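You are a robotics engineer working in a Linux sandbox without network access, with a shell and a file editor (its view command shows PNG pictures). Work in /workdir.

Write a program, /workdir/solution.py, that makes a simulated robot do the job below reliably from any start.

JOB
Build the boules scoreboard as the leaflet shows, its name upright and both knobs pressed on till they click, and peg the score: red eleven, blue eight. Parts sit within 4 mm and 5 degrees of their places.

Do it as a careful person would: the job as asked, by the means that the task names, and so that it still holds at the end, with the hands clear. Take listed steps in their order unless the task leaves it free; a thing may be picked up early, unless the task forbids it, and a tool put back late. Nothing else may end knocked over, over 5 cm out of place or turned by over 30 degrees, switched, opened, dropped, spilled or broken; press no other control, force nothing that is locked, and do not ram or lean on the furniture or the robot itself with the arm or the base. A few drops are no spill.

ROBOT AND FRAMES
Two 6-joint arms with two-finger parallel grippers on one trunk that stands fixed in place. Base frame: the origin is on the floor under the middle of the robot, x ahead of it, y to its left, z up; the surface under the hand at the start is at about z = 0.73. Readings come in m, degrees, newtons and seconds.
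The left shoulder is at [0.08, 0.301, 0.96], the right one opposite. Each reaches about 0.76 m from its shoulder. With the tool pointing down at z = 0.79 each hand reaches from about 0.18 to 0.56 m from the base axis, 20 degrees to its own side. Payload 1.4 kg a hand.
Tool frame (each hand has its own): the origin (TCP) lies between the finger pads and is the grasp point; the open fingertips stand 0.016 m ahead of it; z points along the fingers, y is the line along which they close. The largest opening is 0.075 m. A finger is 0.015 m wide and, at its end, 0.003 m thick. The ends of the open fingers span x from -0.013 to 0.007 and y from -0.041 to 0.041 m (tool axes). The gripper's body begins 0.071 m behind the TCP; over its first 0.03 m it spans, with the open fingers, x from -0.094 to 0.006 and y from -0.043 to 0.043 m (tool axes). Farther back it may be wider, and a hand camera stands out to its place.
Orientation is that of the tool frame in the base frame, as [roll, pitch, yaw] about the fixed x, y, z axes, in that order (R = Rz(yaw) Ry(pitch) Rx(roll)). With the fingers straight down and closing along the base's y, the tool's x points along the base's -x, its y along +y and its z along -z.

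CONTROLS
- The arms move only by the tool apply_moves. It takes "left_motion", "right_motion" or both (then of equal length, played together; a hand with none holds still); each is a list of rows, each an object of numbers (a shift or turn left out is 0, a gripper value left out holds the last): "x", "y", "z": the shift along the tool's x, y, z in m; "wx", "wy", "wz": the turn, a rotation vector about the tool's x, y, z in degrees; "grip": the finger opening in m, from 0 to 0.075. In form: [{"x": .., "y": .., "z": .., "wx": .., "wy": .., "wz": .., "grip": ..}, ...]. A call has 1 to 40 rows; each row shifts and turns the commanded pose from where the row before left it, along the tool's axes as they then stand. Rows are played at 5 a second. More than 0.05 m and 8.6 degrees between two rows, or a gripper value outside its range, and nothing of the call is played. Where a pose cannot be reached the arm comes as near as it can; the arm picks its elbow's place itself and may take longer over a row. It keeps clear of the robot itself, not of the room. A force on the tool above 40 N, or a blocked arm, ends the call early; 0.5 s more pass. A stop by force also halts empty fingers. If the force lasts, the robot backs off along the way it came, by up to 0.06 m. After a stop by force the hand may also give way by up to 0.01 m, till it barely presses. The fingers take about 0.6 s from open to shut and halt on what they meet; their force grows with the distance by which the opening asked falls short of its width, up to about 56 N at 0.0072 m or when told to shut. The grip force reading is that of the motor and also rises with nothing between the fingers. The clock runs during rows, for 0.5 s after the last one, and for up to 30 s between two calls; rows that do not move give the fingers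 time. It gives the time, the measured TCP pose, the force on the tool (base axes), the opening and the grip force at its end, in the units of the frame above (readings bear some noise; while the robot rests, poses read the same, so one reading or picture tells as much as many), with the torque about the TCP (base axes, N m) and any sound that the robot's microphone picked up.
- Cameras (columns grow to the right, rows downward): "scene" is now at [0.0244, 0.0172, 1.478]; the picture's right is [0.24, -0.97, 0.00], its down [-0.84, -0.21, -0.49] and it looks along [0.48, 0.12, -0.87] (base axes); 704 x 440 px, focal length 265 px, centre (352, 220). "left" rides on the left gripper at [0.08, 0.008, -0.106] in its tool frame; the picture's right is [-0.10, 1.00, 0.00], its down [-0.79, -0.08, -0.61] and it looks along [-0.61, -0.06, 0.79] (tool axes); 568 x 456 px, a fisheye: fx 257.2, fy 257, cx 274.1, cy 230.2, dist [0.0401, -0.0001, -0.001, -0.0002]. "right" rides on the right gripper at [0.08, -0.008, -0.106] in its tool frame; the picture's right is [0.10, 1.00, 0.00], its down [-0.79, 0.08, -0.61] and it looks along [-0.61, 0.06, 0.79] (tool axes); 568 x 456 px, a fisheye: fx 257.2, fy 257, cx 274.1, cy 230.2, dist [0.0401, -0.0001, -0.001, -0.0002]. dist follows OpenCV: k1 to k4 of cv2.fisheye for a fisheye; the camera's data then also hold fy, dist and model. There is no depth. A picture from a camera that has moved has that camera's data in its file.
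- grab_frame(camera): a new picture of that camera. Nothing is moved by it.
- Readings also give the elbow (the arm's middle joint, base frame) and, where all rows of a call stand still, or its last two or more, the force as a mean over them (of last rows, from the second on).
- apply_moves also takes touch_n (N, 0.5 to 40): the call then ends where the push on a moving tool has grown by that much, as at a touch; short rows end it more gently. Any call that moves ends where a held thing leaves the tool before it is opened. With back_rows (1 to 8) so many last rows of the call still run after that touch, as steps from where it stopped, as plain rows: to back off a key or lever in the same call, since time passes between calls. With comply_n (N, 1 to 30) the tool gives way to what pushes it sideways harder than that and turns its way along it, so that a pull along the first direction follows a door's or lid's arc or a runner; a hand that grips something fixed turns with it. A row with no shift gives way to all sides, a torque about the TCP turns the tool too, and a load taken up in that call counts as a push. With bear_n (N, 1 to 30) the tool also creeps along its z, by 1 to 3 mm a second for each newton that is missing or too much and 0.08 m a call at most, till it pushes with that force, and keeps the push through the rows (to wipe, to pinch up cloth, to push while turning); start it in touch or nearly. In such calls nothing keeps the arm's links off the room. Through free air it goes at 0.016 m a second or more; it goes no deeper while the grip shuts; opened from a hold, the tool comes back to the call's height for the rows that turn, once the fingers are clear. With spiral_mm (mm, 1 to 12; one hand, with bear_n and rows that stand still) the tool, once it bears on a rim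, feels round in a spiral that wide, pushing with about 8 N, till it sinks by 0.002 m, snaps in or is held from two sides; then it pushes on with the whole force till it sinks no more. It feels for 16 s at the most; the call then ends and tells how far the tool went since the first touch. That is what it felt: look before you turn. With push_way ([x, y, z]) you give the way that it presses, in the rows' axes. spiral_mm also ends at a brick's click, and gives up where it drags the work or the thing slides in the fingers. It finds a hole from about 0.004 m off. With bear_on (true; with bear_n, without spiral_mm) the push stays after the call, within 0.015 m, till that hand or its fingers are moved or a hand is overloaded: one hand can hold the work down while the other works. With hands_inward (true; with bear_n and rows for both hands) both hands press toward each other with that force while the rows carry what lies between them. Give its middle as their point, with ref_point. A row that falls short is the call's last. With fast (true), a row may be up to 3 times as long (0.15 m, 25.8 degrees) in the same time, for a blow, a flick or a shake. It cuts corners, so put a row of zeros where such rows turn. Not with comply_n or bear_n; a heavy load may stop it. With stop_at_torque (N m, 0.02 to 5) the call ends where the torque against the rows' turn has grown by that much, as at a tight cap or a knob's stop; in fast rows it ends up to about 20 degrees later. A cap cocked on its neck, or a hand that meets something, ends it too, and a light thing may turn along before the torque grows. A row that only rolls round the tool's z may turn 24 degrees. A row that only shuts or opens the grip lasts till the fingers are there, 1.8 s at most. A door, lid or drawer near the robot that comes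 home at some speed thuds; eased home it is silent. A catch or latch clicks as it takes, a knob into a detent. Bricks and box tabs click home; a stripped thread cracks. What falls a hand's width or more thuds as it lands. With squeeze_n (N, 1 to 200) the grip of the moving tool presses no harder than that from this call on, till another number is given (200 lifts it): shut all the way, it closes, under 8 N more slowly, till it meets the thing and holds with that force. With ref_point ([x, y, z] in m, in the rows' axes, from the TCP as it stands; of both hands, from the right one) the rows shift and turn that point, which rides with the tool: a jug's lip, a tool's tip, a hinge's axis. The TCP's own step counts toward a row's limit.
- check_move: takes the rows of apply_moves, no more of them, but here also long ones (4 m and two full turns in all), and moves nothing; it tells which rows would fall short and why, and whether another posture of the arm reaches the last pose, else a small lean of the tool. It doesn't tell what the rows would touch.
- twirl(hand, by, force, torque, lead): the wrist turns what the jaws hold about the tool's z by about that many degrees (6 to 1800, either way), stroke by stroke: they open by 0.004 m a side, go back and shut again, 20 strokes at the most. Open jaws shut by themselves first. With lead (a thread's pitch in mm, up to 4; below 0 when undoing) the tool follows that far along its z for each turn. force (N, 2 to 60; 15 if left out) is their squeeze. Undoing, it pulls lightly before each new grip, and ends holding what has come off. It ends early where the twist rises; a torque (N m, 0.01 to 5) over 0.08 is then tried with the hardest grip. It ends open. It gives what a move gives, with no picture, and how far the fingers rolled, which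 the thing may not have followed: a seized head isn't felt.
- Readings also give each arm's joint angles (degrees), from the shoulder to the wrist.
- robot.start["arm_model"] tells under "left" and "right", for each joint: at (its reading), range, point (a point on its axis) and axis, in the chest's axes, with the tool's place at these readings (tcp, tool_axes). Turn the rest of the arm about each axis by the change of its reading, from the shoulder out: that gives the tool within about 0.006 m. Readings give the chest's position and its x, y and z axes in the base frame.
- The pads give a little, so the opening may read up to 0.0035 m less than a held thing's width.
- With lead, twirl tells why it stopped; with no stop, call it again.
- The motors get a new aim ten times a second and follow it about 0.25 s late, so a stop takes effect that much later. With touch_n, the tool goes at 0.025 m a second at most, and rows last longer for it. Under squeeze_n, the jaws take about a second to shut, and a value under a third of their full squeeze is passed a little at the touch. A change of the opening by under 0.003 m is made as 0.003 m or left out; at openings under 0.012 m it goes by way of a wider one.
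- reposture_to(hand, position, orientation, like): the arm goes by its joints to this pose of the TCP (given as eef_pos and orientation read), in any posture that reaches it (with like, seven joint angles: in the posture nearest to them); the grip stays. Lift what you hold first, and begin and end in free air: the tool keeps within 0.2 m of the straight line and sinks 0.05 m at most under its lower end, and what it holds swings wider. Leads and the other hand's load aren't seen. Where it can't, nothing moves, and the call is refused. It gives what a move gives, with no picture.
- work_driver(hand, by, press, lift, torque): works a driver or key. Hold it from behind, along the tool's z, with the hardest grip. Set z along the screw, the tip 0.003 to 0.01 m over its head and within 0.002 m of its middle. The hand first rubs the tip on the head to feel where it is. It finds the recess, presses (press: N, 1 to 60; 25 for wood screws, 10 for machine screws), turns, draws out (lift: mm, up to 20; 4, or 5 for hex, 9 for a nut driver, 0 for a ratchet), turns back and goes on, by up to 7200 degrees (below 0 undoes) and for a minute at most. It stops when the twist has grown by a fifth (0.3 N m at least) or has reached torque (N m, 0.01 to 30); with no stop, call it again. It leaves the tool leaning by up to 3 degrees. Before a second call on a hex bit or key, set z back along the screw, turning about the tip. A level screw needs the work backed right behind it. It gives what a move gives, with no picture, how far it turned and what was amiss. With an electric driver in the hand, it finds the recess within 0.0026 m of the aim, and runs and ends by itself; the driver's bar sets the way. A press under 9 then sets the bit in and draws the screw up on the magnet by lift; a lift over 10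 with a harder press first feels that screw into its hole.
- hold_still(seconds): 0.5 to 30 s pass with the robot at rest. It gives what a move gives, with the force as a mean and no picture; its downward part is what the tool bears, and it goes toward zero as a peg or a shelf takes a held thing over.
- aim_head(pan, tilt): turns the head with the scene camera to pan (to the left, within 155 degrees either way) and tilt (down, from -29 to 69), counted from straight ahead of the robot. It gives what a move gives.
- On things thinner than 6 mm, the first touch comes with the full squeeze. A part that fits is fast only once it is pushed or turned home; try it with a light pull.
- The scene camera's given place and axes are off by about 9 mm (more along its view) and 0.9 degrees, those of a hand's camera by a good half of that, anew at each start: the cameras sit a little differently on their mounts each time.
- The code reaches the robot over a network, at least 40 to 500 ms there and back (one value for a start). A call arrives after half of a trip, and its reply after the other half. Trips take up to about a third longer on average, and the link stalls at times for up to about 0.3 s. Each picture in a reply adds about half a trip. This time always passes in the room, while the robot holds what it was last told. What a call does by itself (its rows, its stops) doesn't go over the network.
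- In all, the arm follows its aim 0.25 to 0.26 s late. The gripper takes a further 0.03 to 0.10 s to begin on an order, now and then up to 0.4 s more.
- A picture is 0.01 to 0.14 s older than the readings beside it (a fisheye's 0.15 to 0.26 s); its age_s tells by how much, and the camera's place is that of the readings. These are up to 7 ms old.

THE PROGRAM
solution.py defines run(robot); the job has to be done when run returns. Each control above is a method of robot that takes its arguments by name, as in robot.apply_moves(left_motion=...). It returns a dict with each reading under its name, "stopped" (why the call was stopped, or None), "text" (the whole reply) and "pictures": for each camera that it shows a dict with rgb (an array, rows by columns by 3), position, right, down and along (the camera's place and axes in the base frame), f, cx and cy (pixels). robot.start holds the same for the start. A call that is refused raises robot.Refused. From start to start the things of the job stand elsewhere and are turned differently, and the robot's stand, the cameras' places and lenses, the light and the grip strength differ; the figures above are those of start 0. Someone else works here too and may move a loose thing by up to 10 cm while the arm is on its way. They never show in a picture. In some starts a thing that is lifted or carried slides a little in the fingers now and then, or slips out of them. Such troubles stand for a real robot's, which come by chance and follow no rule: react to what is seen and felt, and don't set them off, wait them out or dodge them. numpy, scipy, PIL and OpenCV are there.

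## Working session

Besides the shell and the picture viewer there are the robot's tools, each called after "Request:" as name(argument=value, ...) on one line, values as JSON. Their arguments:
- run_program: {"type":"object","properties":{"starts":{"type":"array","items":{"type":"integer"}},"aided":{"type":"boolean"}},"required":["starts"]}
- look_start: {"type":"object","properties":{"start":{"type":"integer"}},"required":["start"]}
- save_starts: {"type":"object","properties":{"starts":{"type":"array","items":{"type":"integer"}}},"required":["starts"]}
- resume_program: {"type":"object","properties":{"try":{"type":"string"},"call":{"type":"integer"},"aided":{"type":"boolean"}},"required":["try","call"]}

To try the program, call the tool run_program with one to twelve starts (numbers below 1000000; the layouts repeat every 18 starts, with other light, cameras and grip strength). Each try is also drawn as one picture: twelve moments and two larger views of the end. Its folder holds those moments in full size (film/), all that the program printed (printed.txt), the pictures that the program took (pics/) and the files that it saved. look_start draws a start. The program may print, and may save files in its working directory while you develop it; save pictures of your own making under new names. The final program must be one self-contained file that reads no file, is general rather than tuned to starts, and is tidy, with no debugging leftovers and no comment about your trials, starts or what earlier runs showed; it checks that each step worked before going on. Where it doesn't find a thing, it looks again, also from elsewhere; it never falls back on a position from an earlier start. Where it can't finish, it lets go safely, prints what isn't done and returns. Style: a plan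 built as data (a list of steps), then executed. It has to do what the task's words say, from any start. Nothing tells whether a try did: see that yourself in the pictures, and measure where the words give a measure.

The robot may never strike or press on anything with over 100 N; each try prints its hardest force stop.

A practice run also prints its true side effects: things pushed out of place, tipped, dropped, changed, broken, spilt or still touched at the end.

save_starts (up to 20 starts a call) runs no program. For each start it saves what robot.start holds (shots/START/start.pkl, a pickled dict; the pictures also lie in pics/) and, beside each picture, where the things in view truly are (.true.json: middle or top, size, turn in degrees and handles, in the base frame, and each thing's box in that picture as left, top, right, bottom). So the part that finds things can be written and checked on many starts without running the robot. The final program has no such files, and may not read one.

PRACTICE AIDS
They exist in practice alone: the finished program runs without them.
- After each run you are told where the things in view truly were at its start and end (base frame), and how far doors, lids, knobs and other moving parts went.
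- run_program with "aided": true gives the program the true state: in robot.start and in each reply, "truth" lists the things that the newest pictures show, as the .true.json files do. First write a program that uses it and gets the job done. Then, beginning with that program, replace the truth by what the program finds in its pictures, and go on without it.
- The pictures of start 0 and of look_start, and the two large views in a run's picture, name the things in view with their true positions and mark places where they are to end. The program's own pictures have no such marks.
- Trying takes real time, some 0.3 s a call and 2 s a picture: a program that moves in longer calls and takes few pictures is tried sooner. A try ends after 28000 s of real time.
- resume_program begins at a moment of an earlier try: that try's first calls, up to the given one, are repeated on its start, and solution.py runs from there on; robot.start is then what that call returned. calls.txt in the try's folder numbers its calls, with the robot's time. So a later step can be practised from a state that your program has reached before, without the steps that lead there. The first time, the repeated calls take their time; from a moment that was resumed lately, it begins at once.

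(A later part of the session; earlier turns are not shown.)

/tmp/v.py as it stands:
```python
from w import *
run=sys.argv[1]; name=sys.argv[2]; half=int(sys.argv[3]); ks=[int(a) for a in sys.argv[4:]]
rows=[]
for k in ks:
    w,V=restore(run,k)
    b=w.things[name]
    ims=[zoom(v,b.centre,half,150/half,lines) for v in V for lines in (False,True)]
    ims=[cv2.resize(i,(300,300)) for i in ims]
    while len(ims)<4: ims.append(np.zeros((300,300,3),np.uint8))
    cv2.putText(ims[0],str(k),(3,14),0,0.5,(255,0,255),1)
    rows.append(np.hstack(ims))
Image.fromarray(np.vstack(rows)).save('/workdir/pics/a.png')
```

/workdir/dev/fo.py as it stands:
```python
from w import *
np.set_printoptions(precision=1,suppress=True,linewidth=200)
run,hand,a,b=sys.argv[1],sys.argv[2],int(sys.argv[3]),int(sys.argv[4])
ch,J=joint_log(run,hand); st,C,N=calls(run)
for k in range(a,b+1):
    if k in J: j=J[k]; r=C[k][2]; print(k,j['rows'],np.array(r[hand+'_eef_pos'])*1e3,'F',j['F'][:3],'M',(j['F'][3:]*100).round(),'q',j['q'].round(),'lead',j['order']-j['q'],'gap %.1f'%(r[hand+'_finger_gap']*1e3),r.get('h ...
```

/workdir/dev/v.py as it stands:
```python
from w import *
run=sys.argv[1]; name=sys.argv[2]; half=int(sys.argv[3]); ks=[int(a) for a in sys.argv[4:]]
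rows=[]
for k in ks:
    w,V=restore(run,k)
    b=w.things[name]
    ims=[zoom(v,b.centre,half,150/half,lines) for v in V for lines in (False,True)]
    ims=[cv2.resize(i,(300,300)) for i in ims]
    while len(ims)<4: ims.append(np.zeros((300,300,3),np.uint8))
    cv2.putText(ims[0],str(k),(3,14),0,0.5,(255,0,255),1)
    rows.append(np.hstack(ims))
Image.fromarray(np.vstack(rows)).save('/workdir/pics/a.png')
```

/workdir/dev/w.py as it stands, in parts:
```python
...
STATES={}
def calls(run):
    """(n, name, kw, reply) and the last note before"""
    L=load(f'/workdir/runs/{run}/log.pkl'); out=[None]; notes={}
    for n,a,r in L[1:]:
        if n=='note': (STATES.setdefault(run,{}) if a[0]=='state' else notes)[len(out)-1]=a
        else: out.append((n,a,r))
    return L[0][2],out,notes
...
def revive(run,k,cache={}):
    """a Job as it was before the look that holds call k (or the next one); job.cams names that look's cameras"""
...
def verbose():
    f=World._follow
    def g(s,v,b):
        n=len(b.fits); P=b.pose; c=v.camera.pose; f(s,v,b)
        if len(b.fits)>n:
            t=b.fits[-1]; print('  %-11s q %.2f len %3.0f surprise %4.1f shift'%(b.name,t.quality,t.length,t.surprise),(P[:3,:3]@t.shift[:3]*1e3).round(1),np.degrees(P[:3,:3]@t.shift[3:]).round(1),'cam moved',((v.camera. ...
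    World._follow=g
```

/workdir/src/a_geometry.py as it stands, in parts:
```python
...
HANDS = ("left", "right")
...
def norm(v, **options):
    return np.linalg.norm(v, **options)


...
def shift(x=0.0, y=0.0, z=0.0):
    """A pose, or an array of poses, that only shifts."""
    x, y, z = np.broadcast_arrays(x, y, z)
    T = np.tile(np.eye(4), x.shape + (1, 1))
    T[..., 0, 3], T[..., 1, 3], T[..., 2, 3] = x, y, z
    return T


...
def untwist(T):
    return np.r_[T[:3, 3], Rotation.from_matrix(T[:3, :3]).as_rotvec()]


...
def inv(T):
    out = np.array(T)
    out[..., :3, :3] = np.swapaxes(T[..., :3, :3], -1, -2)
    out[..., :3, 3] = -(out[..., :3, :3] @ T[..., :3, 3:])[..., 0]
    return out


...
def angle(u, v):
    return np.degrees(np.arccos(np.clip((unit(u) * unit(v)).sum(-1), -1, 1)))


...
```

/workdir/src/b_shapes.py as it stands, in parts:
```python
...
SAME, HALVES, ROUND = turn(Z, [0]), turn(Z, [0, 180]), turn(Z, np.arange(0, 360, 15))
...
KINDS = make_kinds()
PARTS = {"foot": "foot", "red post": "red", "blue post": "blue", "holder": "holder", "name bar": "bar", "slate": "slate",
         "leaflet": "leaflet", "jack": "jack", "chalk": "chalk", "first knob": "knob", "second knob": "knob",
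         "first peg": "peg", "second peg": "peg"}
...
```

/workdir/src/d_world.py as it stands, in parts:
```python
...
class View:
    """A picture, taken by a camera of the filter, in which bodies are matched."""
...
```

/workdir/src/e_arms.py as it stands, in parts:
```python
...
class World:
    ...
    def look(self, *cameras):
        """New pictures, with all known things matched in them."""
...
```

View /workdir/pics/a.png

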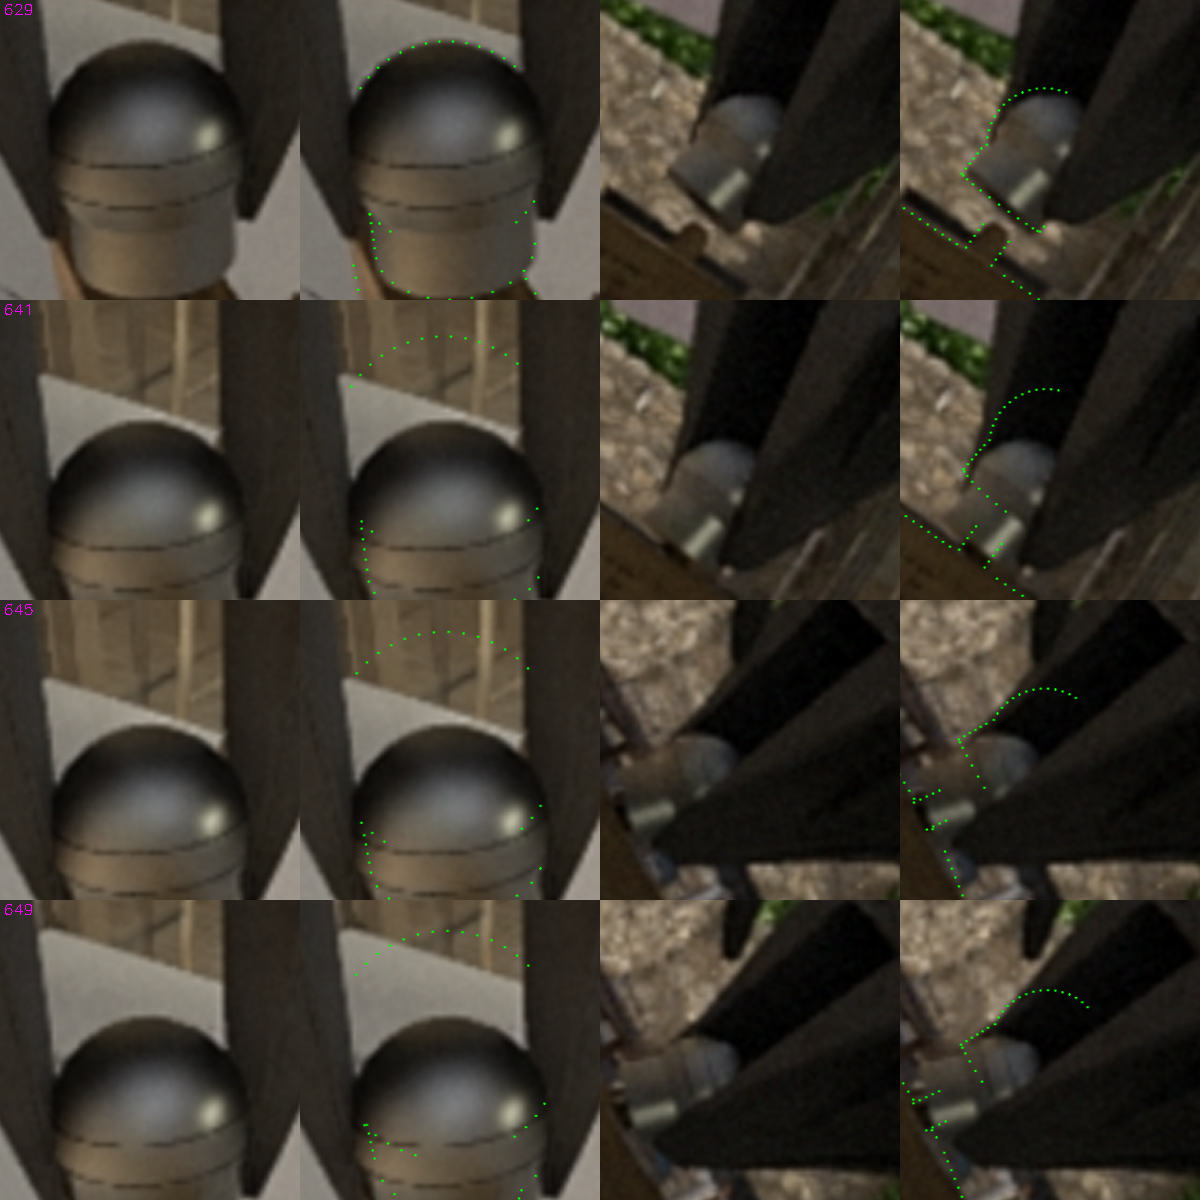

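```bash
cd /workdir/dev; cat ../src/c_picture.py; cat > u12.py <<'E'
from w import *
run=sys.argv[1]; k=int(sys.argv[2]); name=sys.argv[3]
job=revive(run,k); verbose()
m=View.match
def mm(s,body,pose,S):
    f=m(s,body,pose,S)
    if body.name==name and f: print('     match sig',np.sqrt(np.diag(S))[:3].round(4)*1e3,'q %.2f len %.0f sur %.1f'%(f.quality,f.length,f.surprise),(f.shift[:3]*1e3).round(1),np.degrees(f.shift[3:]).round(1))
    return f
View.match=mm
job.look(*job.cams)
E
python u12.py 016_start29 641 "first knob"
```

```text
# ---------------------------------------------------------------- pictures

# A stuff's colour against the table's: hue and its spread in degrees, least and usual saturation.
COLOURS = {"wood": (39, 12, 0.1, 0.32), "red": (2, 11, 0.25, 0.6), "blue": (-141, 20, 0.2, 0.5),
           "yellow": (53, 7, 0.35, 0.7), "orange": (27, 6, 0.5, 0.8), "brown": (27, 14, 0.06, 0.2)}
SHADES = {"hole": -2.5, "dark": -2.5, "steel": -3.0, "white": 5.0}


def ramp(value, low, high):
    return np.clip((value - low) / (high - low), 0, 1)


def sample(image, pixels):
    pixels = np.ascontiguousarray(pixels, np.float32)
    return cv2.remap(image, pixels, None, cv2.INTER_LINEAR, borderMode=cv2.BORDER_REPLICATE)


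class Picture:
    """One picture with its lens, and maps of how much each pixel looks like each stuff."""

    def __init__(self, data):
        self.rgb = np.asarray(data["rgb"], np.float32)[..., :3]
        self.size = np.array(self.rgb.shape[1::-1])
        self.f = np.array([data["f"], data.get("fy", data["f"])], float)
        self.centre = np.array([data["cx"], data["cy"]], float)
        self.bend = np.r_[data["dist"][::-1], 1.0] if data.get("model") == "fisheye" else None
        self.given = frame([data["right"], data["down"], data["along"]], data["position"])
        self.tone = np.log(cv2.GaussianBlur(self.rgb, (0, 0), 0.6) + 12)
        self.white = np.zeros(3, np.float32)
        self.maps = {}

    def project(self, points):
        r = np.maximum(np.hypot(points[..., 0], points[..., 1]), 1e-9)
        t = np.minimum(np.arctan2(r, points[..., 2]), 1.5)
        out = np.tan(t) if self.bend is None else t * np.polyval(self.bend, t * t)
        return points[..., :2] * (out / r)[..., None] * self.f + self.centre

    def shows(self, pixels):
        inside = ((pixels > 3) & (pixels < self.size - 4)).all(-1)
        return inside if self.bend is None else inside & (norm(pixels - self.centre, axis=-1) < 275)

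    def balance(self, table_pixels):
        """Takes the table's colour for grey."""
        self.white = np.median(sample(self.tone, table_pixels[None])[0], axis=0)

    def likeness(self, cue):
        if cue not in self.maps:
            tone = self.tone - self.white
            a, b = tone[..., 0] - (tone[..., 1] + tone[..., 2]) / 2, (tone[..., 1] - tone[..., 2]) * math.sqrt(0.75)
            if cue in COLOURS:
                hue, spread, least, usual = COLOURS[cue]
                off = wrap(np.degrees(np.arctan2(b, a)) - hue)
                like = ramp(np.hypot(a, b), least, usual) * ramp(np.abs(off), 2 * spread, spread)
            elif cue == "plain":
                like = ramp(np.hypot(a, b), 0.25, 0.12) * ramp(tone.max(-1), -1.3, -0.9)
            else:
                like = SHADES[cue] * (tone.min(-1) if cue == "white" else tone.max(-1))
            self.maps[cue] = like.astype(np.float32)
        return self.maps[cue]

    def _slopes(self, cue, blur, pixels):
        """Steps across a blurred map at some pixels; without a cue, the tensor of the colours' steps."""
        low = np.clip([pixels[..., k].min() - 4 * blur - 2 for k in (0, 1)], 0, self.size - 8).astype(int)
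        high = np.clip([pixels[..., k].max() + 4 * blur + 3 for k in (0, 1)], low + 8, self.size).astype(int)
        window = (self.likeness(cue) if cue else self.tone)[low[1]:high[1], low[0]:high[0]]
        image = cv2.GaussianBlur(window, (0, 0), blur) * (blur / 3)
        x, y = cv2.Sobel(image, -1, 1, 0), cv2.Sobel(image, -1, 0, 1)
        steps = [x, y] if cue else [cv2.transform(product, np.full((1, 3), 1 / 3)) for product in (x * x, x * y, y * y)]
        return np.moveaxis(sample(cv2.merge(steps), pixels - low), -1, 0)

    def evidence(self, pixels, normals, cues, blur):
        """How well blurred edges fit each of many outlines, point by point."""
        nx, ny = normals.T.astype(np.float32)
        xx, xy, yy = self._slopes(None, blur, pixels)
        across = np.maximum(xx * nx * nx + 2 * xy * nx * ny + yy * ny * ny, 0)
        score = 0.4 * np.tanh((np.sqrt(across) - np.sqrt(np.maximum(xx + yy - across, 0))) / 0.25)
        for cue in set(cues) - {0}:
            k = cues == cue
            x, y = self._slopes(CUES[cue], blur, pixels[:, k])
            score[:, k] += 0.6 * np.tanh(-(x * nx[k] + y * ny[k]) / 0.7)
        return score

    def peaks(self, pixels, normals, cues, reach):
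        """Edges near points, along their normals: offsets in pixels, and weights that are 0 where there is none."""
        s = span(reach + 2, 0.5)
        along = normals[:, ::-1] * (-1, 1)
        line = pixels[:, None] + s[:, None] * normals[:, None]
        profile = sum(cv2.remap(self.rgb, (line + a * along[:, None]).astype(np.float32), None, cv2.INTER_CUBIC,
                                borderMode=cv2.BORDER_REPLICATE) for a in (-1.2, 0, 1.2)) / 3
        slope = norm(profile[:, 5:-3] - profile[:, 3:-5], axis=-1)
        a, b, c = slope[:, :-2], slope[:, 1:-1], slope[:, 2:]
        offsets = s[5:-5] + 0.25 * (a - c) / np.minimum(a - 2 * b + c, -1e-6)
        tone = np.log(np.maximum(profile, 0) + 12)
        weights = ((b > a) & (b >= c)) * ramp(norm(tone[:, 7:-3] - tone[:, 3:-7], axis=-1), 0.05, 0.25)
        for cue in set(cues) - {0}:
            k = cues == cue
            like = sample(self.likeness(CUES[cue]), line[k])
            step = like[:, 1:-9] - like[:, 9:-1]
            weights[k] *= np.clip(1.5 * step + (0.1 if CUES[cue] == "hole" else 0.4), 0.25 * (CUES[cue] != "hole"), 1)
        return np.where(weights > 0, offsets, 0), weights
     match sig [0.3 1.6 1.5] q 0.66 len 130 sur 1.0 [-0.2 -0.3  0.3] [-1.2  0.3  0. ]
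  leaflet     q 0.84 len 467 surprise  9.3 shift [-1.9 -0.7  0.1] [-0.1  0.1  0.1] cam moved [0.2 0.1 0. ]
  name bar    q 0.89 len 263 surprise  8.1 shift [ 0.7 -0.6 -0.3] [ 0.  -0.  -0.1] cam moved [-0.4  0.5  0.3]
  foot        q 0.74 len 139 surprise  3.5 shift [-0.6 -0.4  0.2] [-0.   0.1  0. ] cam moved [ 0.1  0.3 -0.2]
     match sig [0.3 1.6 1.5] q 0.65 len 126 sur 1.3 [-0.2 -0.3  0.3] [-1.1  0.5  0. ]
  first knob  q 0.65 len 126 surprise  1.3 shift [-0.3 -0.1  0.3] [-0.5  1.1  0. ] cam moved [-0. -0.  0.]
  red post    q 0.53 len  82 surprise  0.6 shift [0.1 0.  0. ] [-0. -0. -0.] cam moved [ 0.  -0.1 -0. ]
     match sig [0.4 0.6 0.6] q 0.46 len 68 sur 2.0 [0.3 0.4 0.4] [ 0.9 -0.2 -0.1]
  name bar    q 0.74 len 367 surprise  2.0 shift [0.2 0.2 0.3] [ 0.1 -0.1 -0. ] cam moved [-0.1 -0.1 -0.2]
  red post    q 0.88 len 110 surprise  0.5 shift [ 0. -0. -0.] [-0.  0. -0.] cam moved [-0.   0.1  0. ]
  blue post   q 0.76 len 207 surprise  1.7 shift [-0.  -0.3  0. ] [-0.  0. -0.] cam moved [-0.   0.2 -0. ]
  leaflet     q 0.90 len  72 surprise  1.0 shift [-0.1 -0.  -0.2] [ 0.   0.1 -0. ] cam moved [0. 0. 0.]
  slate       q 0.86 len  58 surprise  2.9 shift [-0.  -0.  -0.2] [-0. -0.  0.] cam moved [-0.   0.   0.1]
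     match sig [0.3 0.5 0.4] q 0.44 len 68 sur 1.5 [0.1 0.  0.4] [ 1.1 -0.2 -0. ]
     match sig [0.7 4.6 4. ] q 0.67 len 54 sur 13.4 [ 0.5 -4.1 14.2] [-5.1 -0.4  0.1]
  first knob  q 0.67 len  54 surprise 13.4 shift [-2.2 -3.2 14.3] [-3.9  3.3  0.2] cam moved [-0.  0. -0.]
```

```bash
cd /workdir; L=1 W=190 dev/tr 016_start29 720 850 | sed -E 's/ (foot|rpos|bpos|hold|nbar|slat|leaf|jack|chal|fpeg|speg) [0-9!/]+//g; s/ trim .*//'
```

```text
720 gl [0.7 -0.7 -0.6] deg 0.3 tip [0.3 1 7.4] rot [0.2 -0.2 -0.2]
720 enter first knob short 0 strength 31
721 stir 1.5N r2 tip [0.1 -0.8 4.6] rot [-0.5 -0.3 -0]
722 gl [2.8 -0.6 5.6] deg 0.9 tip [-0.9 3 2.6] rot [0.9 0.3 -0]
723 gl [3.8 -1.2 5.2] deg 1.1 tip [-1 4.1 2.2] rot [1 0.5 -0.3]
724 stir 2.2N r1 tip [0.1 0.3 2.4] rot [0.1 0.1 0.1]
724 press first knob short 0 strength 31
725 push tip [0 0.6 1] rot [0 0.1 0] F [3.4, 0.7, 8.0] lead [0.3 2 0.4 2.6 0.3 -0.1]
726 push tip [0.1 0.5 0.2] rot [0.1 0 0] F [2.2, 0.0, 9.6] lead [0.3 2.9 0.6 3.9 0.6 -0.1]
727 push tip [0.6 -0.2 -0] rot [-0.1 0 -0.1] F [0.1, 0.8, 8.9] lead [0.3 3.6 1.3 4.5 0.6 0.1]
728 push tip [0.5 -0.1 -0.9] rot [-0.1 0 -0.1] F [4.5, 0.4, 14.3] lead [0.3 4.5 1.6 5.8 0.7 0.1]
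729 push tip [1 -1.1 -1.8] rot [-0.3 -0.1 -0.1] F [1.4, 0.0, 14.0] lead [0.3 5.2 2.1 6.7 0.7 0.2]
730 push tip [1.1 -1.3 -2.6] rot [-0.4 -0.1 -0] F [-2.0, 0.1, 14.9] lead [0.2 6.1 2.4 7.8 0.8 0.1]
731 push tip [1.2 -0.9 -3] rot [-0.4 -0.3 -0] F [-3.0, -0.8, 15.2] lead [0.2 6.7 3.2 8.6 1 0.1]
732 push tip [1.6 -1.4 -5.3] rot [-0.7 -0.5 -0.1] F [-1.2, -0.2, 20.2] lead [0.3 7.2 3.7 9.5 1.2 0.2]
733 push tip [1.6 -0.5 -6.1] rot [-0.7 -0.7 -0.1] F [-1.2, -0.5, 20.7] lead [0.3 7.7 4.5 10.5 1.5 0.2]
734 REPLY None ['heard: snap', 'stops so far: 1, the hardest at 40 N']
734 push tip [2.3 -0.9 -8.9] rot [-0.9 -0.9 -0.2] F [1.7, 1.1, 24.4] lead [0.2 8.4 4.8 11.5 1.6 0.2]
735 relax tip [-0.4 4 0.1] rot [0.8 0.1 -0.2]
735 release left
736 fingers 43.0 -> 43.2 force 0
737 gl [-0.8 -0.4 -1.4] deg 0.5 
737 verify first knob
740 look left,right fkno 62/43 skno 107
740 place second knob
740 bring second knob
740 take second knob left grip [0 -6 23] z[0 0.79 -0.62]
743 fingers 46.0 -> 46.1 force 0
746 look left skno 100
749 se3 [-2.6 1.6 -6.1] deg 0.62
751 look left skno 103
752 se1 [0.8 0.6 -1.1] deg 0.11
753 gl [0.4 2.2 0.3] deg 0.4 
754 gl [0.2 -0.1 0.7] deg 0.1 
755 fingers 0.0 -> 27.8 force 56
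756 gl [-2.2 0.7 -7.6] deg 1.0 
757 gl [1 -1.5 4.8] deg 0.4 
759 look left skno 118 
759 insert second knob short 0 strength 25
761 observe right   
766 look left,right fkno 105 skno 64/53 second knob off [1.92 -6.54 16.85] rot [-3.4 1.73 -0.21]
767 se1 [0.5 0.9 -1] deg 0.42
770 look left,right fkno 103 skno 69/51 second knob off [-3.61 -4.54 42.94] rot [-6.3 4.01 0.12]
773 se3 [3.3 -1.1 7.3] deg 1.61
774 gl [6.9 -2.1 15.5] deg 3.6 tip [-1.8 7.5 23.5] rot [3.3 1.1 -0.8]
774 enter second knob short 0 strength 22
775 stir 1.5N r2 tip [-1.4 1.6 24.5] rot [0.1 0.2 0.2]
776 stir 2.2N r3 tip [-2.7 0.8 23.7] rot [0.1 1.2 0.2]
777 stir 3.0N r4 tip [-3.1 2.1 23.4] rot [0.2 1 0.2]
780 look left,right fkno 69 skno 63/58 second knob off [-2.76 4.58 27.92] rot [1.32 0.01 -0.82]
781 stir 3.8N r5 tip [-1.2 1.3 27.6] rot [0.3 0.6 -0.1]
781 withdraw second knob short 0 strength 22
781 observe right   
785 look left,right fkno 71/38 skno 52/13 second knob off [-5.89 -1.66 28.7] rot [0.95 -0.46 1.37]
786 se1 [1.9 -0.1 -0.5] deg 0.21
789 look left,right fkno 74/34 skno 66/53 second knob off [12.12 23.12 15.58] rot [9.28 -8.67 0.47]
792 se3 [-4.9 4.6 -3.7] deg 1.93
793 gl [-1.2 2.1 5.1] deg 0.5 tip [-1.2 -2 13.2] rot [-0.1 0 0.5]
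793 enter second knob short 0 strength 27
794 stir 1.5N r2 tip [2.5 -6 13] rot [-0.7 -1 0.6]
795 stir 2.2N r3 tip [2.6 -6.2 13.3] rot [-1.3 -1.2 0.4]
796 stir 3.0N r4 tip [3.1 -15.7 1.9] rot [-3.8 -1.1 1.3]
799 look left,right fkno 100/46 skno 33/58 second knob off [-1.85 -26.85 -8.54] rot [-12.25 4.81 1
799 press second knob short 0 strength 22
800 push tip [7.1 -27.7 -34.7] rot [-9.6 -1.7 2.3] F [2.1, 1.1, 2.3] lead [-0.1 0.5 -0.3 -0.5 -0.6 0.1]
801 push tip [9.7 -33.6 -42.3] rot [-11 -2.8 2.7] F [0.8, -0.4, 0.5] lead [0.2 0.8 -0.7 0.7 0.6 -0.2]
802 push tip [10.9 -42.6 -54.2] rot [-14.1 -3.5 3.3] F [-2.1, -0.9, -1.4] lead [0.2 0.3 -0.3 0.3 0.6 0]
803 push tip [11.8 -51.6 -62.2] rot [-16.8 -3.8 4] F [0.1, -0.3, 0.8] lead [0.4 0.5 -0.1 0.2 0.5 -0]
804 push tip [15.6 -62.5 -72.8] rot [-19.7 -4.5 4.2] F [-0.1, -1.0, 0.3] lead [0.4 0.5 -0.4 0.2 0.7 0.2]
805 push tip [17.7 -72.8 -81.4] rot [-22.7 -5 4.7] F [-0.4, -1.0, 0.9] lead [0.5 0.4 -0.3 0 0.6 0.2]
806 push tip [20.4 -83 -91.2] rot [-25.7 -5.3 5.1] F [-2.7, -1.4, 0.9] lead [0.2 0.2 -0.3 0.2 0.4 0]
807 push tip [21.3 -91.7 -97.1] rot [-28.3 -5.4 5.3] F [0.1, -0.1, 0.5] lead [0.3 0.2 0.3 0.1 0.3 0.2]
808 relax tip [25.8 -103.5 -102] rot [-31 -5.9 5.5]
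808 release left
809 REPLY None ['heard: thud', 'stops so far: 1, the hardest at 40 N']
809 fingers 43.8 -> 43.9 force 0
810 gl [-14.1 0.4 -5.5] deg 3.4 
810 verify second knob
813 look left,right fkno 80/40 skno 21 second knob off [0 0 0] rot [0 0 -0]
813 ! insert Trouble("the second knob isn't home")
813 ! bring Trouble("the second knob isn't home")
813 ! place Trouble("the second knob isn't home")
813 place second knob
813 bring second knob
813 take second knob left grip [0 -2 26] z[0 0.34 -0.94]
816 fingers 46.0 -> 46.9 force 0
819 look left fkno 82 skno 23 second knob off [0 0 0] rot [0 0 -0]
819 lose second knob tumbled=False
819 ! take Trouble("the second knob isn't where it was")
819 ! bring Trouble("the second knob isn't where it was")
819 ! place Trouble("the second knob isn't where it was")
819 find
819 observe left  
820 observe right  
826 look left,right,scene fkno 76/48
826 spot second knob False
826 search second knob True [287.51 365.37]
826 place second knob
826 bring second knob
826 take second knob left grip [0 -1 21] z[0 0.17 -0.98]
829 fingers 46.0 -> 46.9 force 0
832 look left skno 50
833 se1 [-3.3 -0.1 -2.4] deg 0.63
835 look left skno 42
838 se3 [0.4 0 -0.4] deg 0.41
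839 gl [-2.2 0.8 -0.2] deg 0.3 
840 gl [-2.4 0.1 -0.9] deg 0.5 
841 gl [1.2 0.9 -0.1] deg 0.3 
842 gl [-0.7 -0.5 0.2] deg 0.3 
843 fingers 0.0 -> 36.1 force 56
844 fingers 46.0 -> 46.1 force 0
844 lose second knob
845 gl [-0.2 -1 1.8] deg 0.2 
845 ! take Trouble('missed the second knob')
845 ! bring Trouble('missed the second knob')
845 ! place Trouble('missed the second knob')
845 find
845 observe left  
846 observe right  
```

```bash
cd /workdir/dev; python fo.py 016_start29 left 760 808 | grep -v " 0 \["; python v.py 016_start29 "second knob" 70 766 770 780 789
```

```text
760 40 [ 482.   235.6 1004.9] F [7.1 0.1 2. ] M [3. 5. 7.] q [ -3.  10.  98.  38.  47. -49.] lead [ 0.  -0.5 -0.6  0.7 -0.5 -0.7] gap 27.8 
761 4 [458.1 240.1 998.2] F [ 0.3  0.  -0.9] M [ 5. -4.  3.] q [ -5.   8. 102.  41.  43. -54.] lead [ 0.2 -0.1 -1.   0.2 -0.2 -0.3] gap 27.8 
767 17 [ 464.3  241.7 1000.5] F [1.9 0.4 0.7] M [ 3.  2. -1.] q [ -7.   8. 104.  36.  40. -52.] lead [ 0.2 -0.2 -0.4  0.2 -0.2 -0.4] gap 27.8 
771 21 [467.  238.  981.9] F [-1.2 -0.4  0.8] M [1. 0. 3.] q [ -9.   7. 114.  19.  32. -48.] lead [ 0.5  0.3 -0.1  0.5  0.8 -0.1] gap 27.8 
772 15 [466.5 236.6 981.4] F [-2.9 -1.3  1.2] M [-1. -1. -3.] q [ -9.   7. 115.  18.  32. -48.] lead [ 0.6  0.8 -0.1  1.   1.4 -0.2] gap 27.8 
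773 14 [468.4 234.9 981.4] F [-0.6 -0.3  2.5] M [1. 6. 0.] q [ -8.   7. 114.  18.  33. -48.] lead [ 0.5  0.9  0.3  1.3  1.5 -0.2] gap 27.8 
774 15 [472.  233.8 980.8] F [0.4 0.7 7. ] M [ 0. 13.  5.] q [ -8.   7. 115.  15.  32. -48.] lead [ 0.4  1.9  1.   2.6  2.9 -0.8] gap 27.8 
775 24 [467.4 236.3 981.5] F [4.  1.2 3.5] M [ 2.  4. -1.] q [ -8.   7. 113.  20.  33. -48.] lead [0.3 0.5 0.9 1.5 1.3 0.1] gap 27.8 
776 24 [467.2 237.6 981.1] F [-0.4 -0.3  4. ] M [ 6. 10.  3.] q [ -8.   7. 113.  20.  34. -49.] lead [0.3 1.7 0.1 2.9 1.4 0.1] gap 27.9 
777 24 [468.5 237.2 980.6] F [-3.3 -2.1  3.2] M [ 0. -1.  1.] q [ -8.   7. 113.  20.  34. -49.] lead [0.2 1.7 0.5 2.9 1.9 0.3] gap 27.9 
781 24 [464.9 237.5 980.7] F [0.5 0.5 4.3] M [-3.  8. -5.] q [ -8.   6. 114.  21.  35. -48.] lead [0.7 1.4 0.9 3.2 2.7 0.4] gap 27.9 
786 15 [465.3 231.1 971. ] F [ 1.  -0.5  1.2] M [-1. -3. -2.] q [ -7.   8. 113.  22.  36. -49.] lead [ 0.4  0.1  0.5  0.8  0.9 -0.1] gap 27.9 
790 26 [454.4 243.4 976.3] F [ 1.7 -2.2 -0.4] M [-6. -6.  0.] q [ -5.   8. 106.  38.  45. -59.] lead [-0.  -0.   0.1  2.   3.   0.4] gap 27.8 
791 15 [457.6 256.2 977.1] F [ 1.8 -0.9  0.4] M [-10.   9.  -6.] q [ -5.   7. 106.  38.  49. -59.] lead [0.3 0.2 0.2 2.7 0.8 0.5] gap 27.8 
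792 15 [447.7 256.4 972.7] F [-1.2  0.1  0.3] M [-1. -8. -3.] q [ -6.   7. 106.  40.  48. -58.] lead [0.4 0.2 0.  0.9 0.6 0.2] gap 27.8 
793 11 [451.3 253.  972.3] F [0.4 0.9 4.4] M [-6.  4.  0.] q [ -6.   7. 107.  38.  47. -58.] lead [ 0.6  1.1  1.1  0.3  0.8 -0.1] gap 27.8 
794 24 [446.1 252.9 971.9] F [2.7 1.9 5.2] M [-7. -1. -4.] q [ -6.   7. 107.  39.  47. -58.] lead [0.9 0.8 0.2 1.  2.4 0.1] gap 27.9 
795 24 [446.2 252.7 972. ] F [ 2.4 -0.1  4.9] M [-1.  3.  3.] q [ -6.   7. 106.  40.  47. -58.] lead [0.4 0.4 1.2 0.5 2.4 0.1] gap 27.8 
796 24 [438.2 256.6 960.8] F [-1.5  0.8  0.2] M [-8. -5. -2.] q [ -6.   7. 108.  41.  49. -58.] lead [ 0.7  0.8 -0.1  0.1  1.2  0.3] gap 27.8 
800 3 [433.1 253.3 933.1] F [2.1 1.1 2.3] M [ 9. 12.  0.] q [ -8.   8. 115.  32.  43. -55.] lead [-0.1  0.5 -0.3 -0.5 -0.6  0.1] gap 27.8 
801 3 [427.2 254.4 925.3] F [ 0.8 -0.4  0.5] M [-6. -4. -4.] q [ -8.   9. 116.  32.  43. -55.] lead [ 0.2  0.8 -0.7  0.7  0.6 -0.2] gap 27.7 
802 3 [419.9 257.8 913.4] F [-2.1 -0.9 -1.4] M [-3. -9. -5.] q [ -8.  10. 116.  34.  45. -55.] lead [ 0.2  0.3 -0.3  0.3  0.6  0. ] gap 27.6 
803 3 [412.5 261.3 905.5] F [ 0.1 -0.3  0.8] M [-4. -4. -4.] q [ -8.  10. 117.  35.  46. -55.] lead [ 0.4  0.5 -0.1  0.2  0.5 -0. ] gap 27.9 
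804 3 [402.2 263.5 894.8] F [-0.1 -1.   0.3] M [-3. -8.  1.] q [ -8.  11. 118.  36.  47. -55.] lead [ 0.4  0.5 -0.4  0.2  0.7  0.2] gap 27.8 
805 3 [393.3 266.7 886.1] F [-0.4 -1.   0.9] M [-5. -3. -3.] q [ -8.  12. 118.  38.  49. -55.] lead [ 0.5  0.4 -0.3 -0.   0.6  0.2] gap 27.7 
806 3 [384.  268.4 876.3] F [-2.7 -1.4  0.9] M [-5. -6.  0.] q [ -8.  12. 119.  39.  51. -55.] lead [ 0.2  0.2 -0.3  0.2  0.4  0. ] gap 27.8 
807 3 [376.9 271.8 870.3] F [ 0.1 -0.1  0.5] M [-5. -7.  1.] q [ -8.  13. 119.  40.  52. -55.] lead [0.3 0.2 0.3 0.1 0.3 0.2] gap 27.9 
808 2 [365.4 274.5 865.1] F [ 0.2 -0.4  1.6] M [-1.  2.  2.] q [ -8.  13. 119.  42.  53. -55.] lead [ 0.4  0.4 -0.4  0.5  0.7  0.3] gap 27.8 
```

View /workdir/pics/a.png

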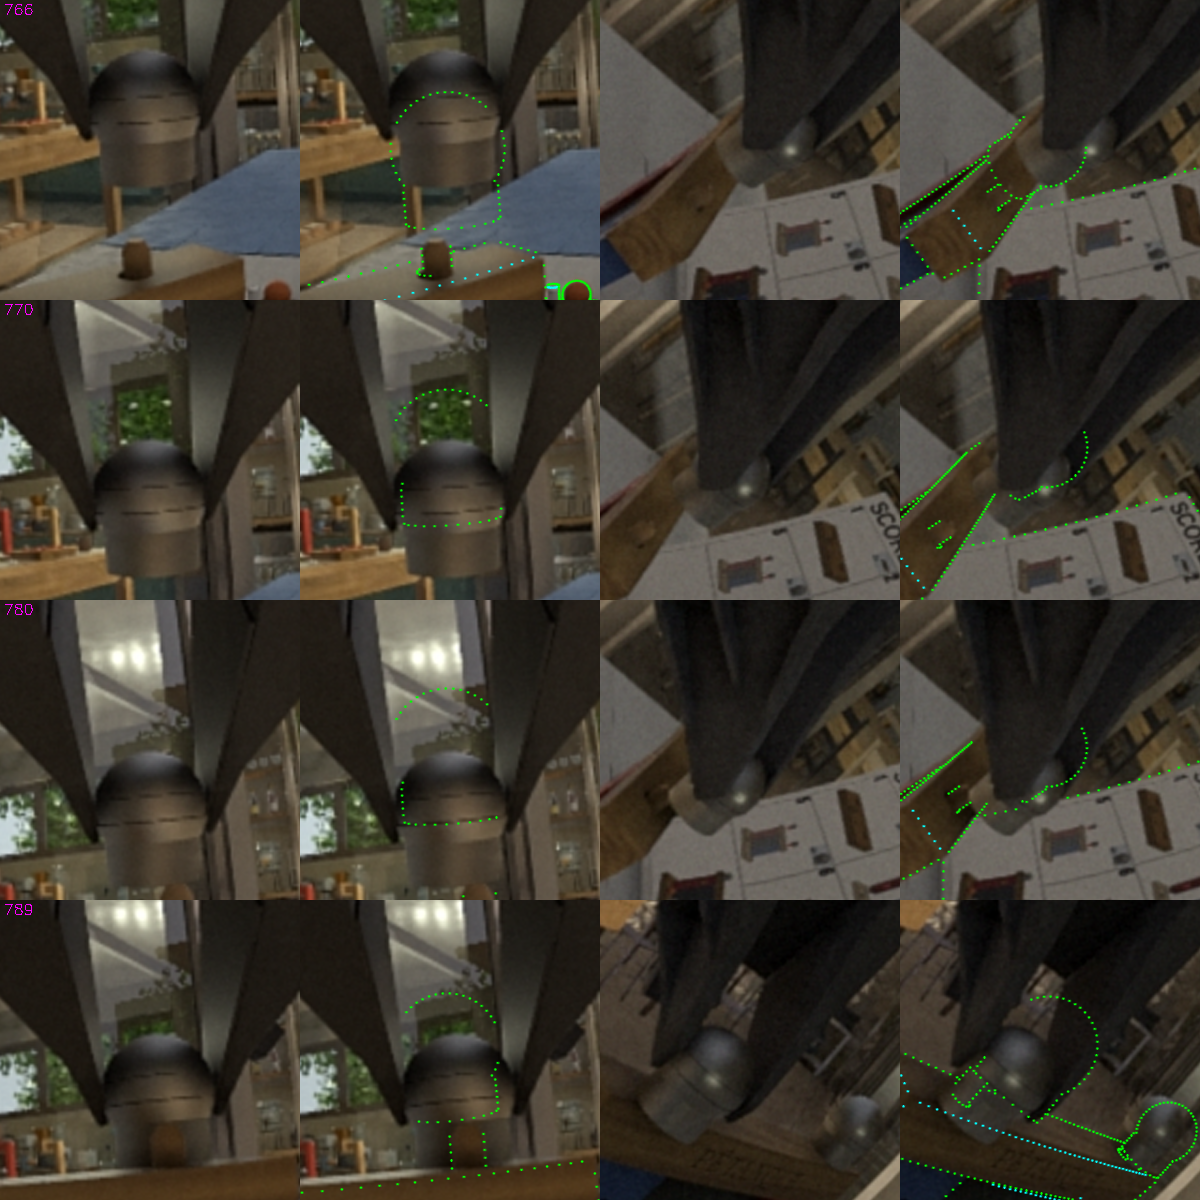

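```bash
cd /workdir; for r in 19 25 26 35; do echo == $r; n=$(grep "! place.*peg isn't home" runs/016_start$r/trace.txt | head -1 | awk '{print $1}'); L=1 W=170 dev/tr 016_start$r $((n-36)) $n | sed -E 's/ (foot|rpos|bpos|hold|nbar|slat|leaf|jack|chal|fkno|skno) [0-9!/]+//g; s/ trim .*//' | grep -v "observe\|bring\|place" | tail -22; done
```

```text
== 19
531 look left fpeg 61 speg 72 
531 insert first peg short 0 strength 9
539 look left,right fpeg 62 speg 83 first peg off [3.15 -33.6 4.
540 se1 [-0.9 -0.4 2.8] deg 0.32
543 look left,right fpeg 62 speg 81 first peg off [0.47 -22.58 2.
544 se1 [-0.8 -0.3 -1] deg 0.31
545 gl [0.1 0 0.2] deg 0.3 tip [0 -0.2 -13.9] rot [0.1 0 -0.3]
545 enter first peg short 0 strength 9
546 stir 0.7N r2 tip [0.7 -0.1 -11.8] rot [0.1 0.4 -0.2]
547 gl [-0.1 1.6 -1.7] deg 0.3 tip [-1.3 1.8 -4.6] rot [-0.1 -0.1 -0.2]
548 gl [-0.4 1.8 -1.4] deg 0.5 tip [-1.5 1.5 1.5] rot [-0.1 -0.4 -0.2]
549 stir 1.2N r0 tip [1 1.2 2.9] rot [-0.1 0.3 -0.2]
550 relax tip [0.4 1.3 2.7] rot [-0.2 0.2 -0.2]
550 release left
551 fingers 28.9 -> 28.8 force 0
552 gl [0.3 -1.4 -1.9] deg 0.6 
552 verify first peg
555 look left,right fpeg 83 speg 73 first peg off [-0.29 
559 look left,right fpeg 85 first peg off [-1.8 -3.28 -0.03] rot
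563 look left,right fpeg 87 first peg off [-1.7 -3.16 -0.11] rot [-2
563 ! insert Trouble("the first peg isn't home")
563 take first peg left grip [0 6 -22] z[0 -0.64 0.77]
== 25
720 look right fpeg 62 speg 48 
720 insert first peg short 0 strength 9
725 look left,right fpeg 84/78 first peg off [-4.41 -48
727 se2 [-3.2 -0.6 -2] deg 0.41
730 look left,right fpeg 69/63 first peg off [1.46 -27.57 -2.43
731 se1 [0.1 -0.7 0] deg 0.21
732 gl [-0.4 0.3 0.8] deg 0.4 tip [-0.5 -1 -14.3] rot [0.2 -0.3 0.1]
732 enter first peg short 0 strength 9
733 stir 0.7N r2 tip [1.5 -0.3 -10.4] rot [0.3 0.4 0.2]
734 gl [0.3 0.2 0.5] deg 0.4 tip [0 -0.7 1.2] rot [0.4 0.1 0.1]
735 stir 1.2N r0 tip [1.4 -2 4.1] rot [0.5 0.7 0.2]
736 relax tip [1 -1.2 3.8] rot [0.5 0.7 0.1]
736 release right
737 fingers 28.8 -> 28.6 force 0
738 gl [0.6 0.8 -2.3] deg 0.1 
738 verify first peg
741 look left,right fpeg 51!/83 first peg off [-0.54 -8.67 -1.4] rot
745 search second peg False 
745 look left,right fpeg 76/82 speg 24 first peg off [-0.9
750 look left,right fpeg 73/78 speg 27 first peg off [-0.78 -7.51 -1.
750 ! insert Trouble("the first peg isn't home")
750 take first peg left grip [0 9 -19] z[0 -0.64 0.77]
== 26
479 insert first peg short 0 strength 14
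485 look left,right fpeg 81 first peg off [0.1 -34.59 -3.95] rot [-2.85 0.57 0.
487 se2 [-0.9 2.3 -1.4] deg 0.44
490 look left,right fpeg 65 first peg off [0.82 -34.32 -1.72] rot [-1.03 0.24 -0
491 se1 [0.3 -0.4 -1.1] deg 0.23
492 gl [-0.1 0.4 0.8] deg 0.1 tip [-0.2 -0.8 -14.4] rot [0 -0.1 -0]
492 enter first peg short 0 strength 13
493 stir 0.7N r2 tip [0.2 -1.6 -13.4] rot [0.7 0.1 -0]
494 stir 0.7N r2 tip [0.9 -2.8 -10.5] rot [0.8 0.3 -0.1]
495 gl [-2.2 1.4 -1.6] deg 0.2 tip [0.8 1.7 -2.1] rot [-0.2 0.1 0.1]
496 gl [-2.1 1.9 -1.3] deg 0.4 tip [0.4 1.6 0.1] rot [-0.4 0.1 0.1]
497 stir 1.2N r0 tip [-0.1 1.3 0] rot [0 0 0.2]
498 relax tip [0 1.2 -0.1] rot [-0.1 0 0.3]
498 release left
499 fingers 28.8 -> 28.8 force 0
500 gl [0.6 -0.1 -0.4] deg 0.3 
500 verify first peg
503 look left,right fpeg 89 first peg off [-0.16 -6.12 0.15] rot [-0.17 0 -0.45
507 look left,right fpeg 74 speg 53 first peg off [0.08 -2.91 -0.77] rot
511 look left,right fpeg 80 speg 51 first peg off [0.16 -3.03 -0
511 ! insert Trouble("the first peg isn't home")
511 take first peg right grip [0 10 -16] z[0 -0.98 0.17]
== 35
503 gl [-2.2 1.6 -1.2] deg 0.4 tip [0.6 1.4 -16.7] rot [-0.4 -0.2 0]
503 enter first peg short 0 strength 13
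504 stir 0.7N r2 tip [1.5 -1.9 -14.7] rot [0.4 0.4 -0.1]
505 stir 0.7N r2 tip [-0.3 -1.8 -13.3] rot [0.4 0 0.2]
506 stir 0.7N r2 tip [1.4 1.3 -13.1] rot [-0.2 0 0.1]
509 look left,right fpeg 84 speg 69 first peg off [0 -14.48 -1.12] rot [-0.7
510 stir 1.0N r3 tip [0.3 1.6 -14.3] rot [-0.1 -0.4 0.3]
511 stir 1.4N r4 tip [1.3 0.9 -12.9] rot [0.1 0 -0]
512 gl [-0.9 2.2 -2.1] deg 0.6 tip [-0.9 2.2 -9.2] rot [-0.4 -0.3 0.2]
513 gl [-3.3 4.1 -1.5] deg 1.1 tip [-0.2 1.9 -2.4] rot [-1 -0.3 -0]
514 gl [-2.9 3.7 -1.2] deg 1.2 tip [-0.3 1.7 -1.9] rot [-1.1 -0.5 -0.1]
515 stir 1.2N r0 tip [0.6 1.5 -2.7] rot [-0.2 -0.1 -0]
516 relax tip [0.2 1.6 -3] rot [-0.1 -0.3 -0.1]
516 release left
517 fingers 28.8 -> 28.8 force 0
518 gl [-0.7 -0.5 -2] deg 0.1 
518 verify first peg
521 look left,right fpeg 83/65 speg 80 first peg off [0.09 -4.9 -1.05] ro
525 look left,right fpeg 84/78 speg 61 first peg off [0.06 -4.8
529 look left,right fpeg 90/78 speg 59 first peg off [0.04 
529 ! insert Trouble("the first peg isn't home")
529 take first peg right grip [0 8 -20] z[0 -0.82 0.57]
```

```bash
cd /workdir/dev; cat > u13.py <<'E'
from w import *
np.set_printoptions(precision=0,suppress=True,linewidth=200)
for run in sys.argv[1:]:
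    st,C,N=calls(run); SS=STATES[run]; prev={}
    print('==',run)
    for k in sorted(N):
        if N[k][0]!='look': continue
        _,cams,S=N[k]; s0=SS[k-len(cams)-1][2]
        for h,(l,b,g) in zip(HANDS,s0['loads']):
            if not l: prev.pop(h,None); continue
            hold=inv(S['things'][l][0])@S['tools'][h]; kind=KINDS[PARTS[l]]
            if h not in prev or prev[h][0] is not g and not np.allclose(prev[h][0],g): prev[h]=(g,g,0)
            mid=np.r_[kind.shape.middle,1] if False else g[:,3]
            D=inv(hold)@prev[h][1]; d=untwist(D); tot=untwist(inv(hold)@g)
            if kind.twins is ROUND: rot=angle(inv(hold)[:3,2],inv(prev[h][1])[:3,2])
            else: rot=np.degrees(norm(d[3:]))
            if l!='jack' and (norm(d[:3])>0.0035 or rot>4.5) and l!='foot':
                print(k,l,h[0],'n',prev[h][2],'d',d[:3]*1e3,np.degrees(d[3:]),'total',tot[:3]*1e3,np.degrees(tot[3:]),'down',(-S['tools'][h][2,:3]*10))
            prev[h]=(g,hold,prev[h][2]+1)
E
python u13.py 016_start{18,19,21,22,23,25,26,33,35} 2>&1 | sed -E 's/\. / /g; s/\.\]/]/g; s/ +/ /g; s/-0\b/0/g'
```

```text
== 016_start18
349 first knob l n 5 d [ 4 0 -2] [-1 9 0] total [ 6 0 -4] [-2 9 1] down [3 0 9]
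357 first knob l n 6 d [ 1 0 -3] [ 0 -7 0] total [ 8 0 -6] [-1 2 0] down [5 0 9]
363 first knob l n 7 d [-2 0 5] [ 1 9 -1] total [ 5 0 -3] [ 0 11 0] down [3 0 9]
367 first knob l n 8 d [-5 0 2] [ 0 -13 0] total [ 0 0 0] [0 -2 0] down [5 0 9]
447 chalk r n 0 d [-7 0 -8] [0 1 0] total [-7 0 -8] [0 1 0] down [ 8 0 6]
451 chalk r n 1 d [ 8 0 3] [0 2 0] total [ 2 0 -5] [0 2 0] down [8 0 7]
544 first peg l n 0 d [-2 0 0] [0 6 0] total [-2 0 0] [0 6 0] down [ 0 0 10]
570 first peg r n 0 d [-3 0 2] [0 4 -1] total [-3 0 2] [0 4 -1] down [0 0 10]
617 first peg r n 0 d [-2 0 3] [0 3 0] total [-2 0 3] [0 3 0] down [ 0 0 10]
646 first peg l n 0 d [-2 0 1] [0 5 1] total [-2 0 1] [0 5 1] down [4 0 9]
705 first peg l n 0 d [-2 0 2] [0 5 0] total [-2 0 2] [0 5 0] down [ 3 0 10]
734 first peg l n 0 d [-2 0 0] [0 6 0] total [-2 0 0] [0 6 0] down [3 0 9]
788 first peg l n 0 d [-2 0 1] [0 5 0] total [-2 0 1] [0 5 0] down [ 1 0 10]
840 first peg l n 0 d [-2 0 1] [0 6 0] total [-2 0 1] [0 6 0] down [ 0 0 10]
896 first peg l n 0 d [-2 0 1] [0 6 1] total [-2 0 1] [0 6 1] down [ 1 0 10]
924 first peg l n 0 d [-1 0 1] [0 5 0] total [-1 0 1] [0 5 0] down [0 0 10]
952 first peg l n 0 d [-2 0 1] [0 5 0] total [-2 0 1] [0 5 0] down [ 1 0 10]
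1007 first peg l n 0 d [-2 0 1] [0 4 1] total [-2 0 1] [0 4 1] down [0 0 10]
1116 first peg l n 0 d [-2 0 1] [ 0 6 0] total [-2 0 1] [ 0 6 0] down [0 0 10]
1204 first peg l n 0 d [-2 0 1] [0 6 0] total [-2 0 1] [0 6 0] down [0 0 10]
1230 first peg l n 0 d [-2 0 1] [0 5 0] total [-2 0 1] [0 5 0] down [ 0 0 10]
== 016_start19
172 slate l n 1 d [-2 0 3] [0 -1 0] total [-2 -1 4] [0 0 0] down [ 8 0 6]
503 first peg r n 0 d [-1 0 -1] [0 5 0] total [-1 0 -1] [0 5 0] down [ 0 0 10]
531 first peg l n 0 d [-3 0 1] [0 7 0] total [-3 0 1] [0 7 0] down [ 7 0 7]
582 first peg l n 0 d [ 2 0 -2] [0 5 0] total [ 2 0 -2] [0 5 0] down [-4 9 4]
604 second peg l n 0 d [-2 -1 1] [0 6 0] total [-2 -1 1] [0 6 0] down [ 7 0 7]
610 second peg l n 1 d [ 2 0 -3] [ 0 0 0] total [ 0 0 -3] [0 6 0] down [ 7 -5 6]
== 016_start21
208 first peg r n 0 d [-6 0 2] [ 0 5 0] total [-6 0 2] [ 0 5 0] down [ 6 0 8]
1240 chalk r n 1 d [ 3 1 20] [ 2 35 -3] total [ 2 2 18] [ 2 37 -3] down [ 8 0 6]
1248 chalk r n 3 d [-8 0 -3] [0 -1 0] total [-9 2 14] [ 2 34 -3] down [-1 0 10]
== 016_start22
286 first knob l n 2 d [-6 0 -5] [ 0 -4 0] total [-9 0 -5] [ 0 -7 0] down [7 0 7]
296 first knob l n 3 d [ 3 0 4] [0 -9 0] total [-5 0 -3] [ 0 -16 0] down [ 6 0 8]
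301 first knob l n 4 d [8 1 0] [ 1 8 -1] total [ 2 0 -2] [ 0 -8 -1] down [5 0 9]
305 first knob l n 5 d [-4 -1 1] [ 0 7 0] total [-2 0 -1] [ 1 -1 -1] down [6 0 8]
368 second knob l n 0 d [ 3 -1 5] [-1 0 0] total [ 3 -1 5] [-1 0 0] down [-5 0 9]
372 second knob l n 1 d [ 4 0 -2] [0 0 0] total [ 7 -1 3] [-1 0 0] down [-5 0 9]
534 first peg l n 0 d [-1 0 2] [0 6 0] total [-1 0 2] [0 6 0] down [ 7 0 7]
540 first peg l n 1 d [ 3 0 -6] [0 -4 0] total [ 2 0 -4] [0 2 0] down [7 5 6]
== 016_start23
92 red post l n 0 d [ 4 0 -3] [ 0 0 0] total [ 4 0 -3] [ 0 0 0] down [-5 0 9]
113 red post l n 3 d [-1 0 0] [-1 8 0] total [ 3 0 -4] [-1 7 0] down [ 9 0 5]
120 red post l n 4 d [-1 0 -1] [0 7 0] total [ 2 0 -5] [-1 14 0] down [ 9 0 4]
== 016_start25
465 slate r n 22 d [11 0 1] [ 0 1 -1] total [13 0 0] [ 0 4 -1] down [10 0 1]
586 second knob l n 1 d [5 0 4] [ 0 0 0] total [ 8 0 1] [ 1 0 -1] down [ 7 0 7]
591 second knob l n 2 d [ 4 0 -4] [-1 10 1] total [12 0 -4] [0 10 0] down [ 7 0 7]
603 second knob l n 3 d [-3 0 4] [ -1 -11 1] total [ 9 0 3] [-1 -1 1] down [8 0 6]
645 chalk r n 1 d [-7 0 9] [ 0 1 0] total [-7 0 9] [ 0 1 0] down [ 8 0 7]
650 chalk r n 2 d [ 8 0 -10] [0 1 0] total [ 2 0 -1] [0 2 0] down [ 8 0 6]
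725 first peg r n 1 d [ 4 0 -5] [0 -1 0] total [ 3 0 -4] [0 3 0] down [ 2 -10 2]
802 second peg r n 1 d [ 4 0 -5] [0 -1 0] total [ 2 0 -5] [0 2 0] down [ 5 -7 5]
== 016_start26
35 first peg l n 0 d [-3 0 2] [0 5 0] total [-3 0 2] [0 5 0] down [ 1 0 10]
169 slate r n 1 d [-4 0 1] [ 0 -1 0] total [-1 0 1] [ 0 0 0] down [ 6 0 8]
397 chalk r n 2 d [-2 -1 5] [ 1 -2 1] total [0 -1 2] [ 1 -1 1] down [-6 0 8]
559 first peg r n 0 d [ 3 0 -3] [0 4 0] total [ 3 0 -3] [0 4 0] down [-7 5 5]
== 016_start33
229 first knob l n 0 d [-1 0 4] [ 1 -1 0] total [-1 0 4] [ 1 -1 0] down [ 5 0 9]
349 chalk r n 0 d [-5 0 -6] [0 -1 1] total [-5 0 -6] [0 -1 1] down [8 0 5]
392 chalk r n 6 d [-3 0 -2] [0 0 0] total [-8 0 -7] [0 -1 0] down [8 0 5]
399 chalk r n 7 d [3 0 2] [ 0 2 0] total [-5 0 -5] [0 1 0] down [8 0 5]
416 chalk r n 9 d [-3 0 -4] [ 0 0 0] total [-8 0 -8] [0 0 0] down [9 0 5]
440 chalk r n 12 d [-2 0 3] [0 5 0] total [-8 0 -2] [0 9 0] down [9 0 5]
455 chalk r n 14 d [3 0 2] [0 0 0] total [-3 0 -2] [0 7 0] down [9 0 4]
461 chalk r n 15 d [4 0 1] [ 0 1 0] total [ 0 0 0] [0 7 0] down [ 9 0 4]
== 016_start35
175 slate r n 0 d [ 4 0 -1] [0 3 -1] total [ 4 0 -1] [0 3 -1] down [ 6 0 8]
180 slate r n 1 d [-4 0 0] [ 0 -3 1] total [0 0 -1] [ 0 0 0] down [ 7 0 7]
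488 first peg l n 0 d [-1 0 1] [0 5 0] total [-1 0 1] [0 5 0] down [ 7 0 7]
495 first peg l n 1 d [ 3 0 -6] [0 1 0] total [ 2 0 -6] [0 6 0] down [ 7 -3 6]
570 second peg r n 0 d [3 0 2] [0 0 0] total [3 0 2] [0 0 0] down [-3 0 10]
```

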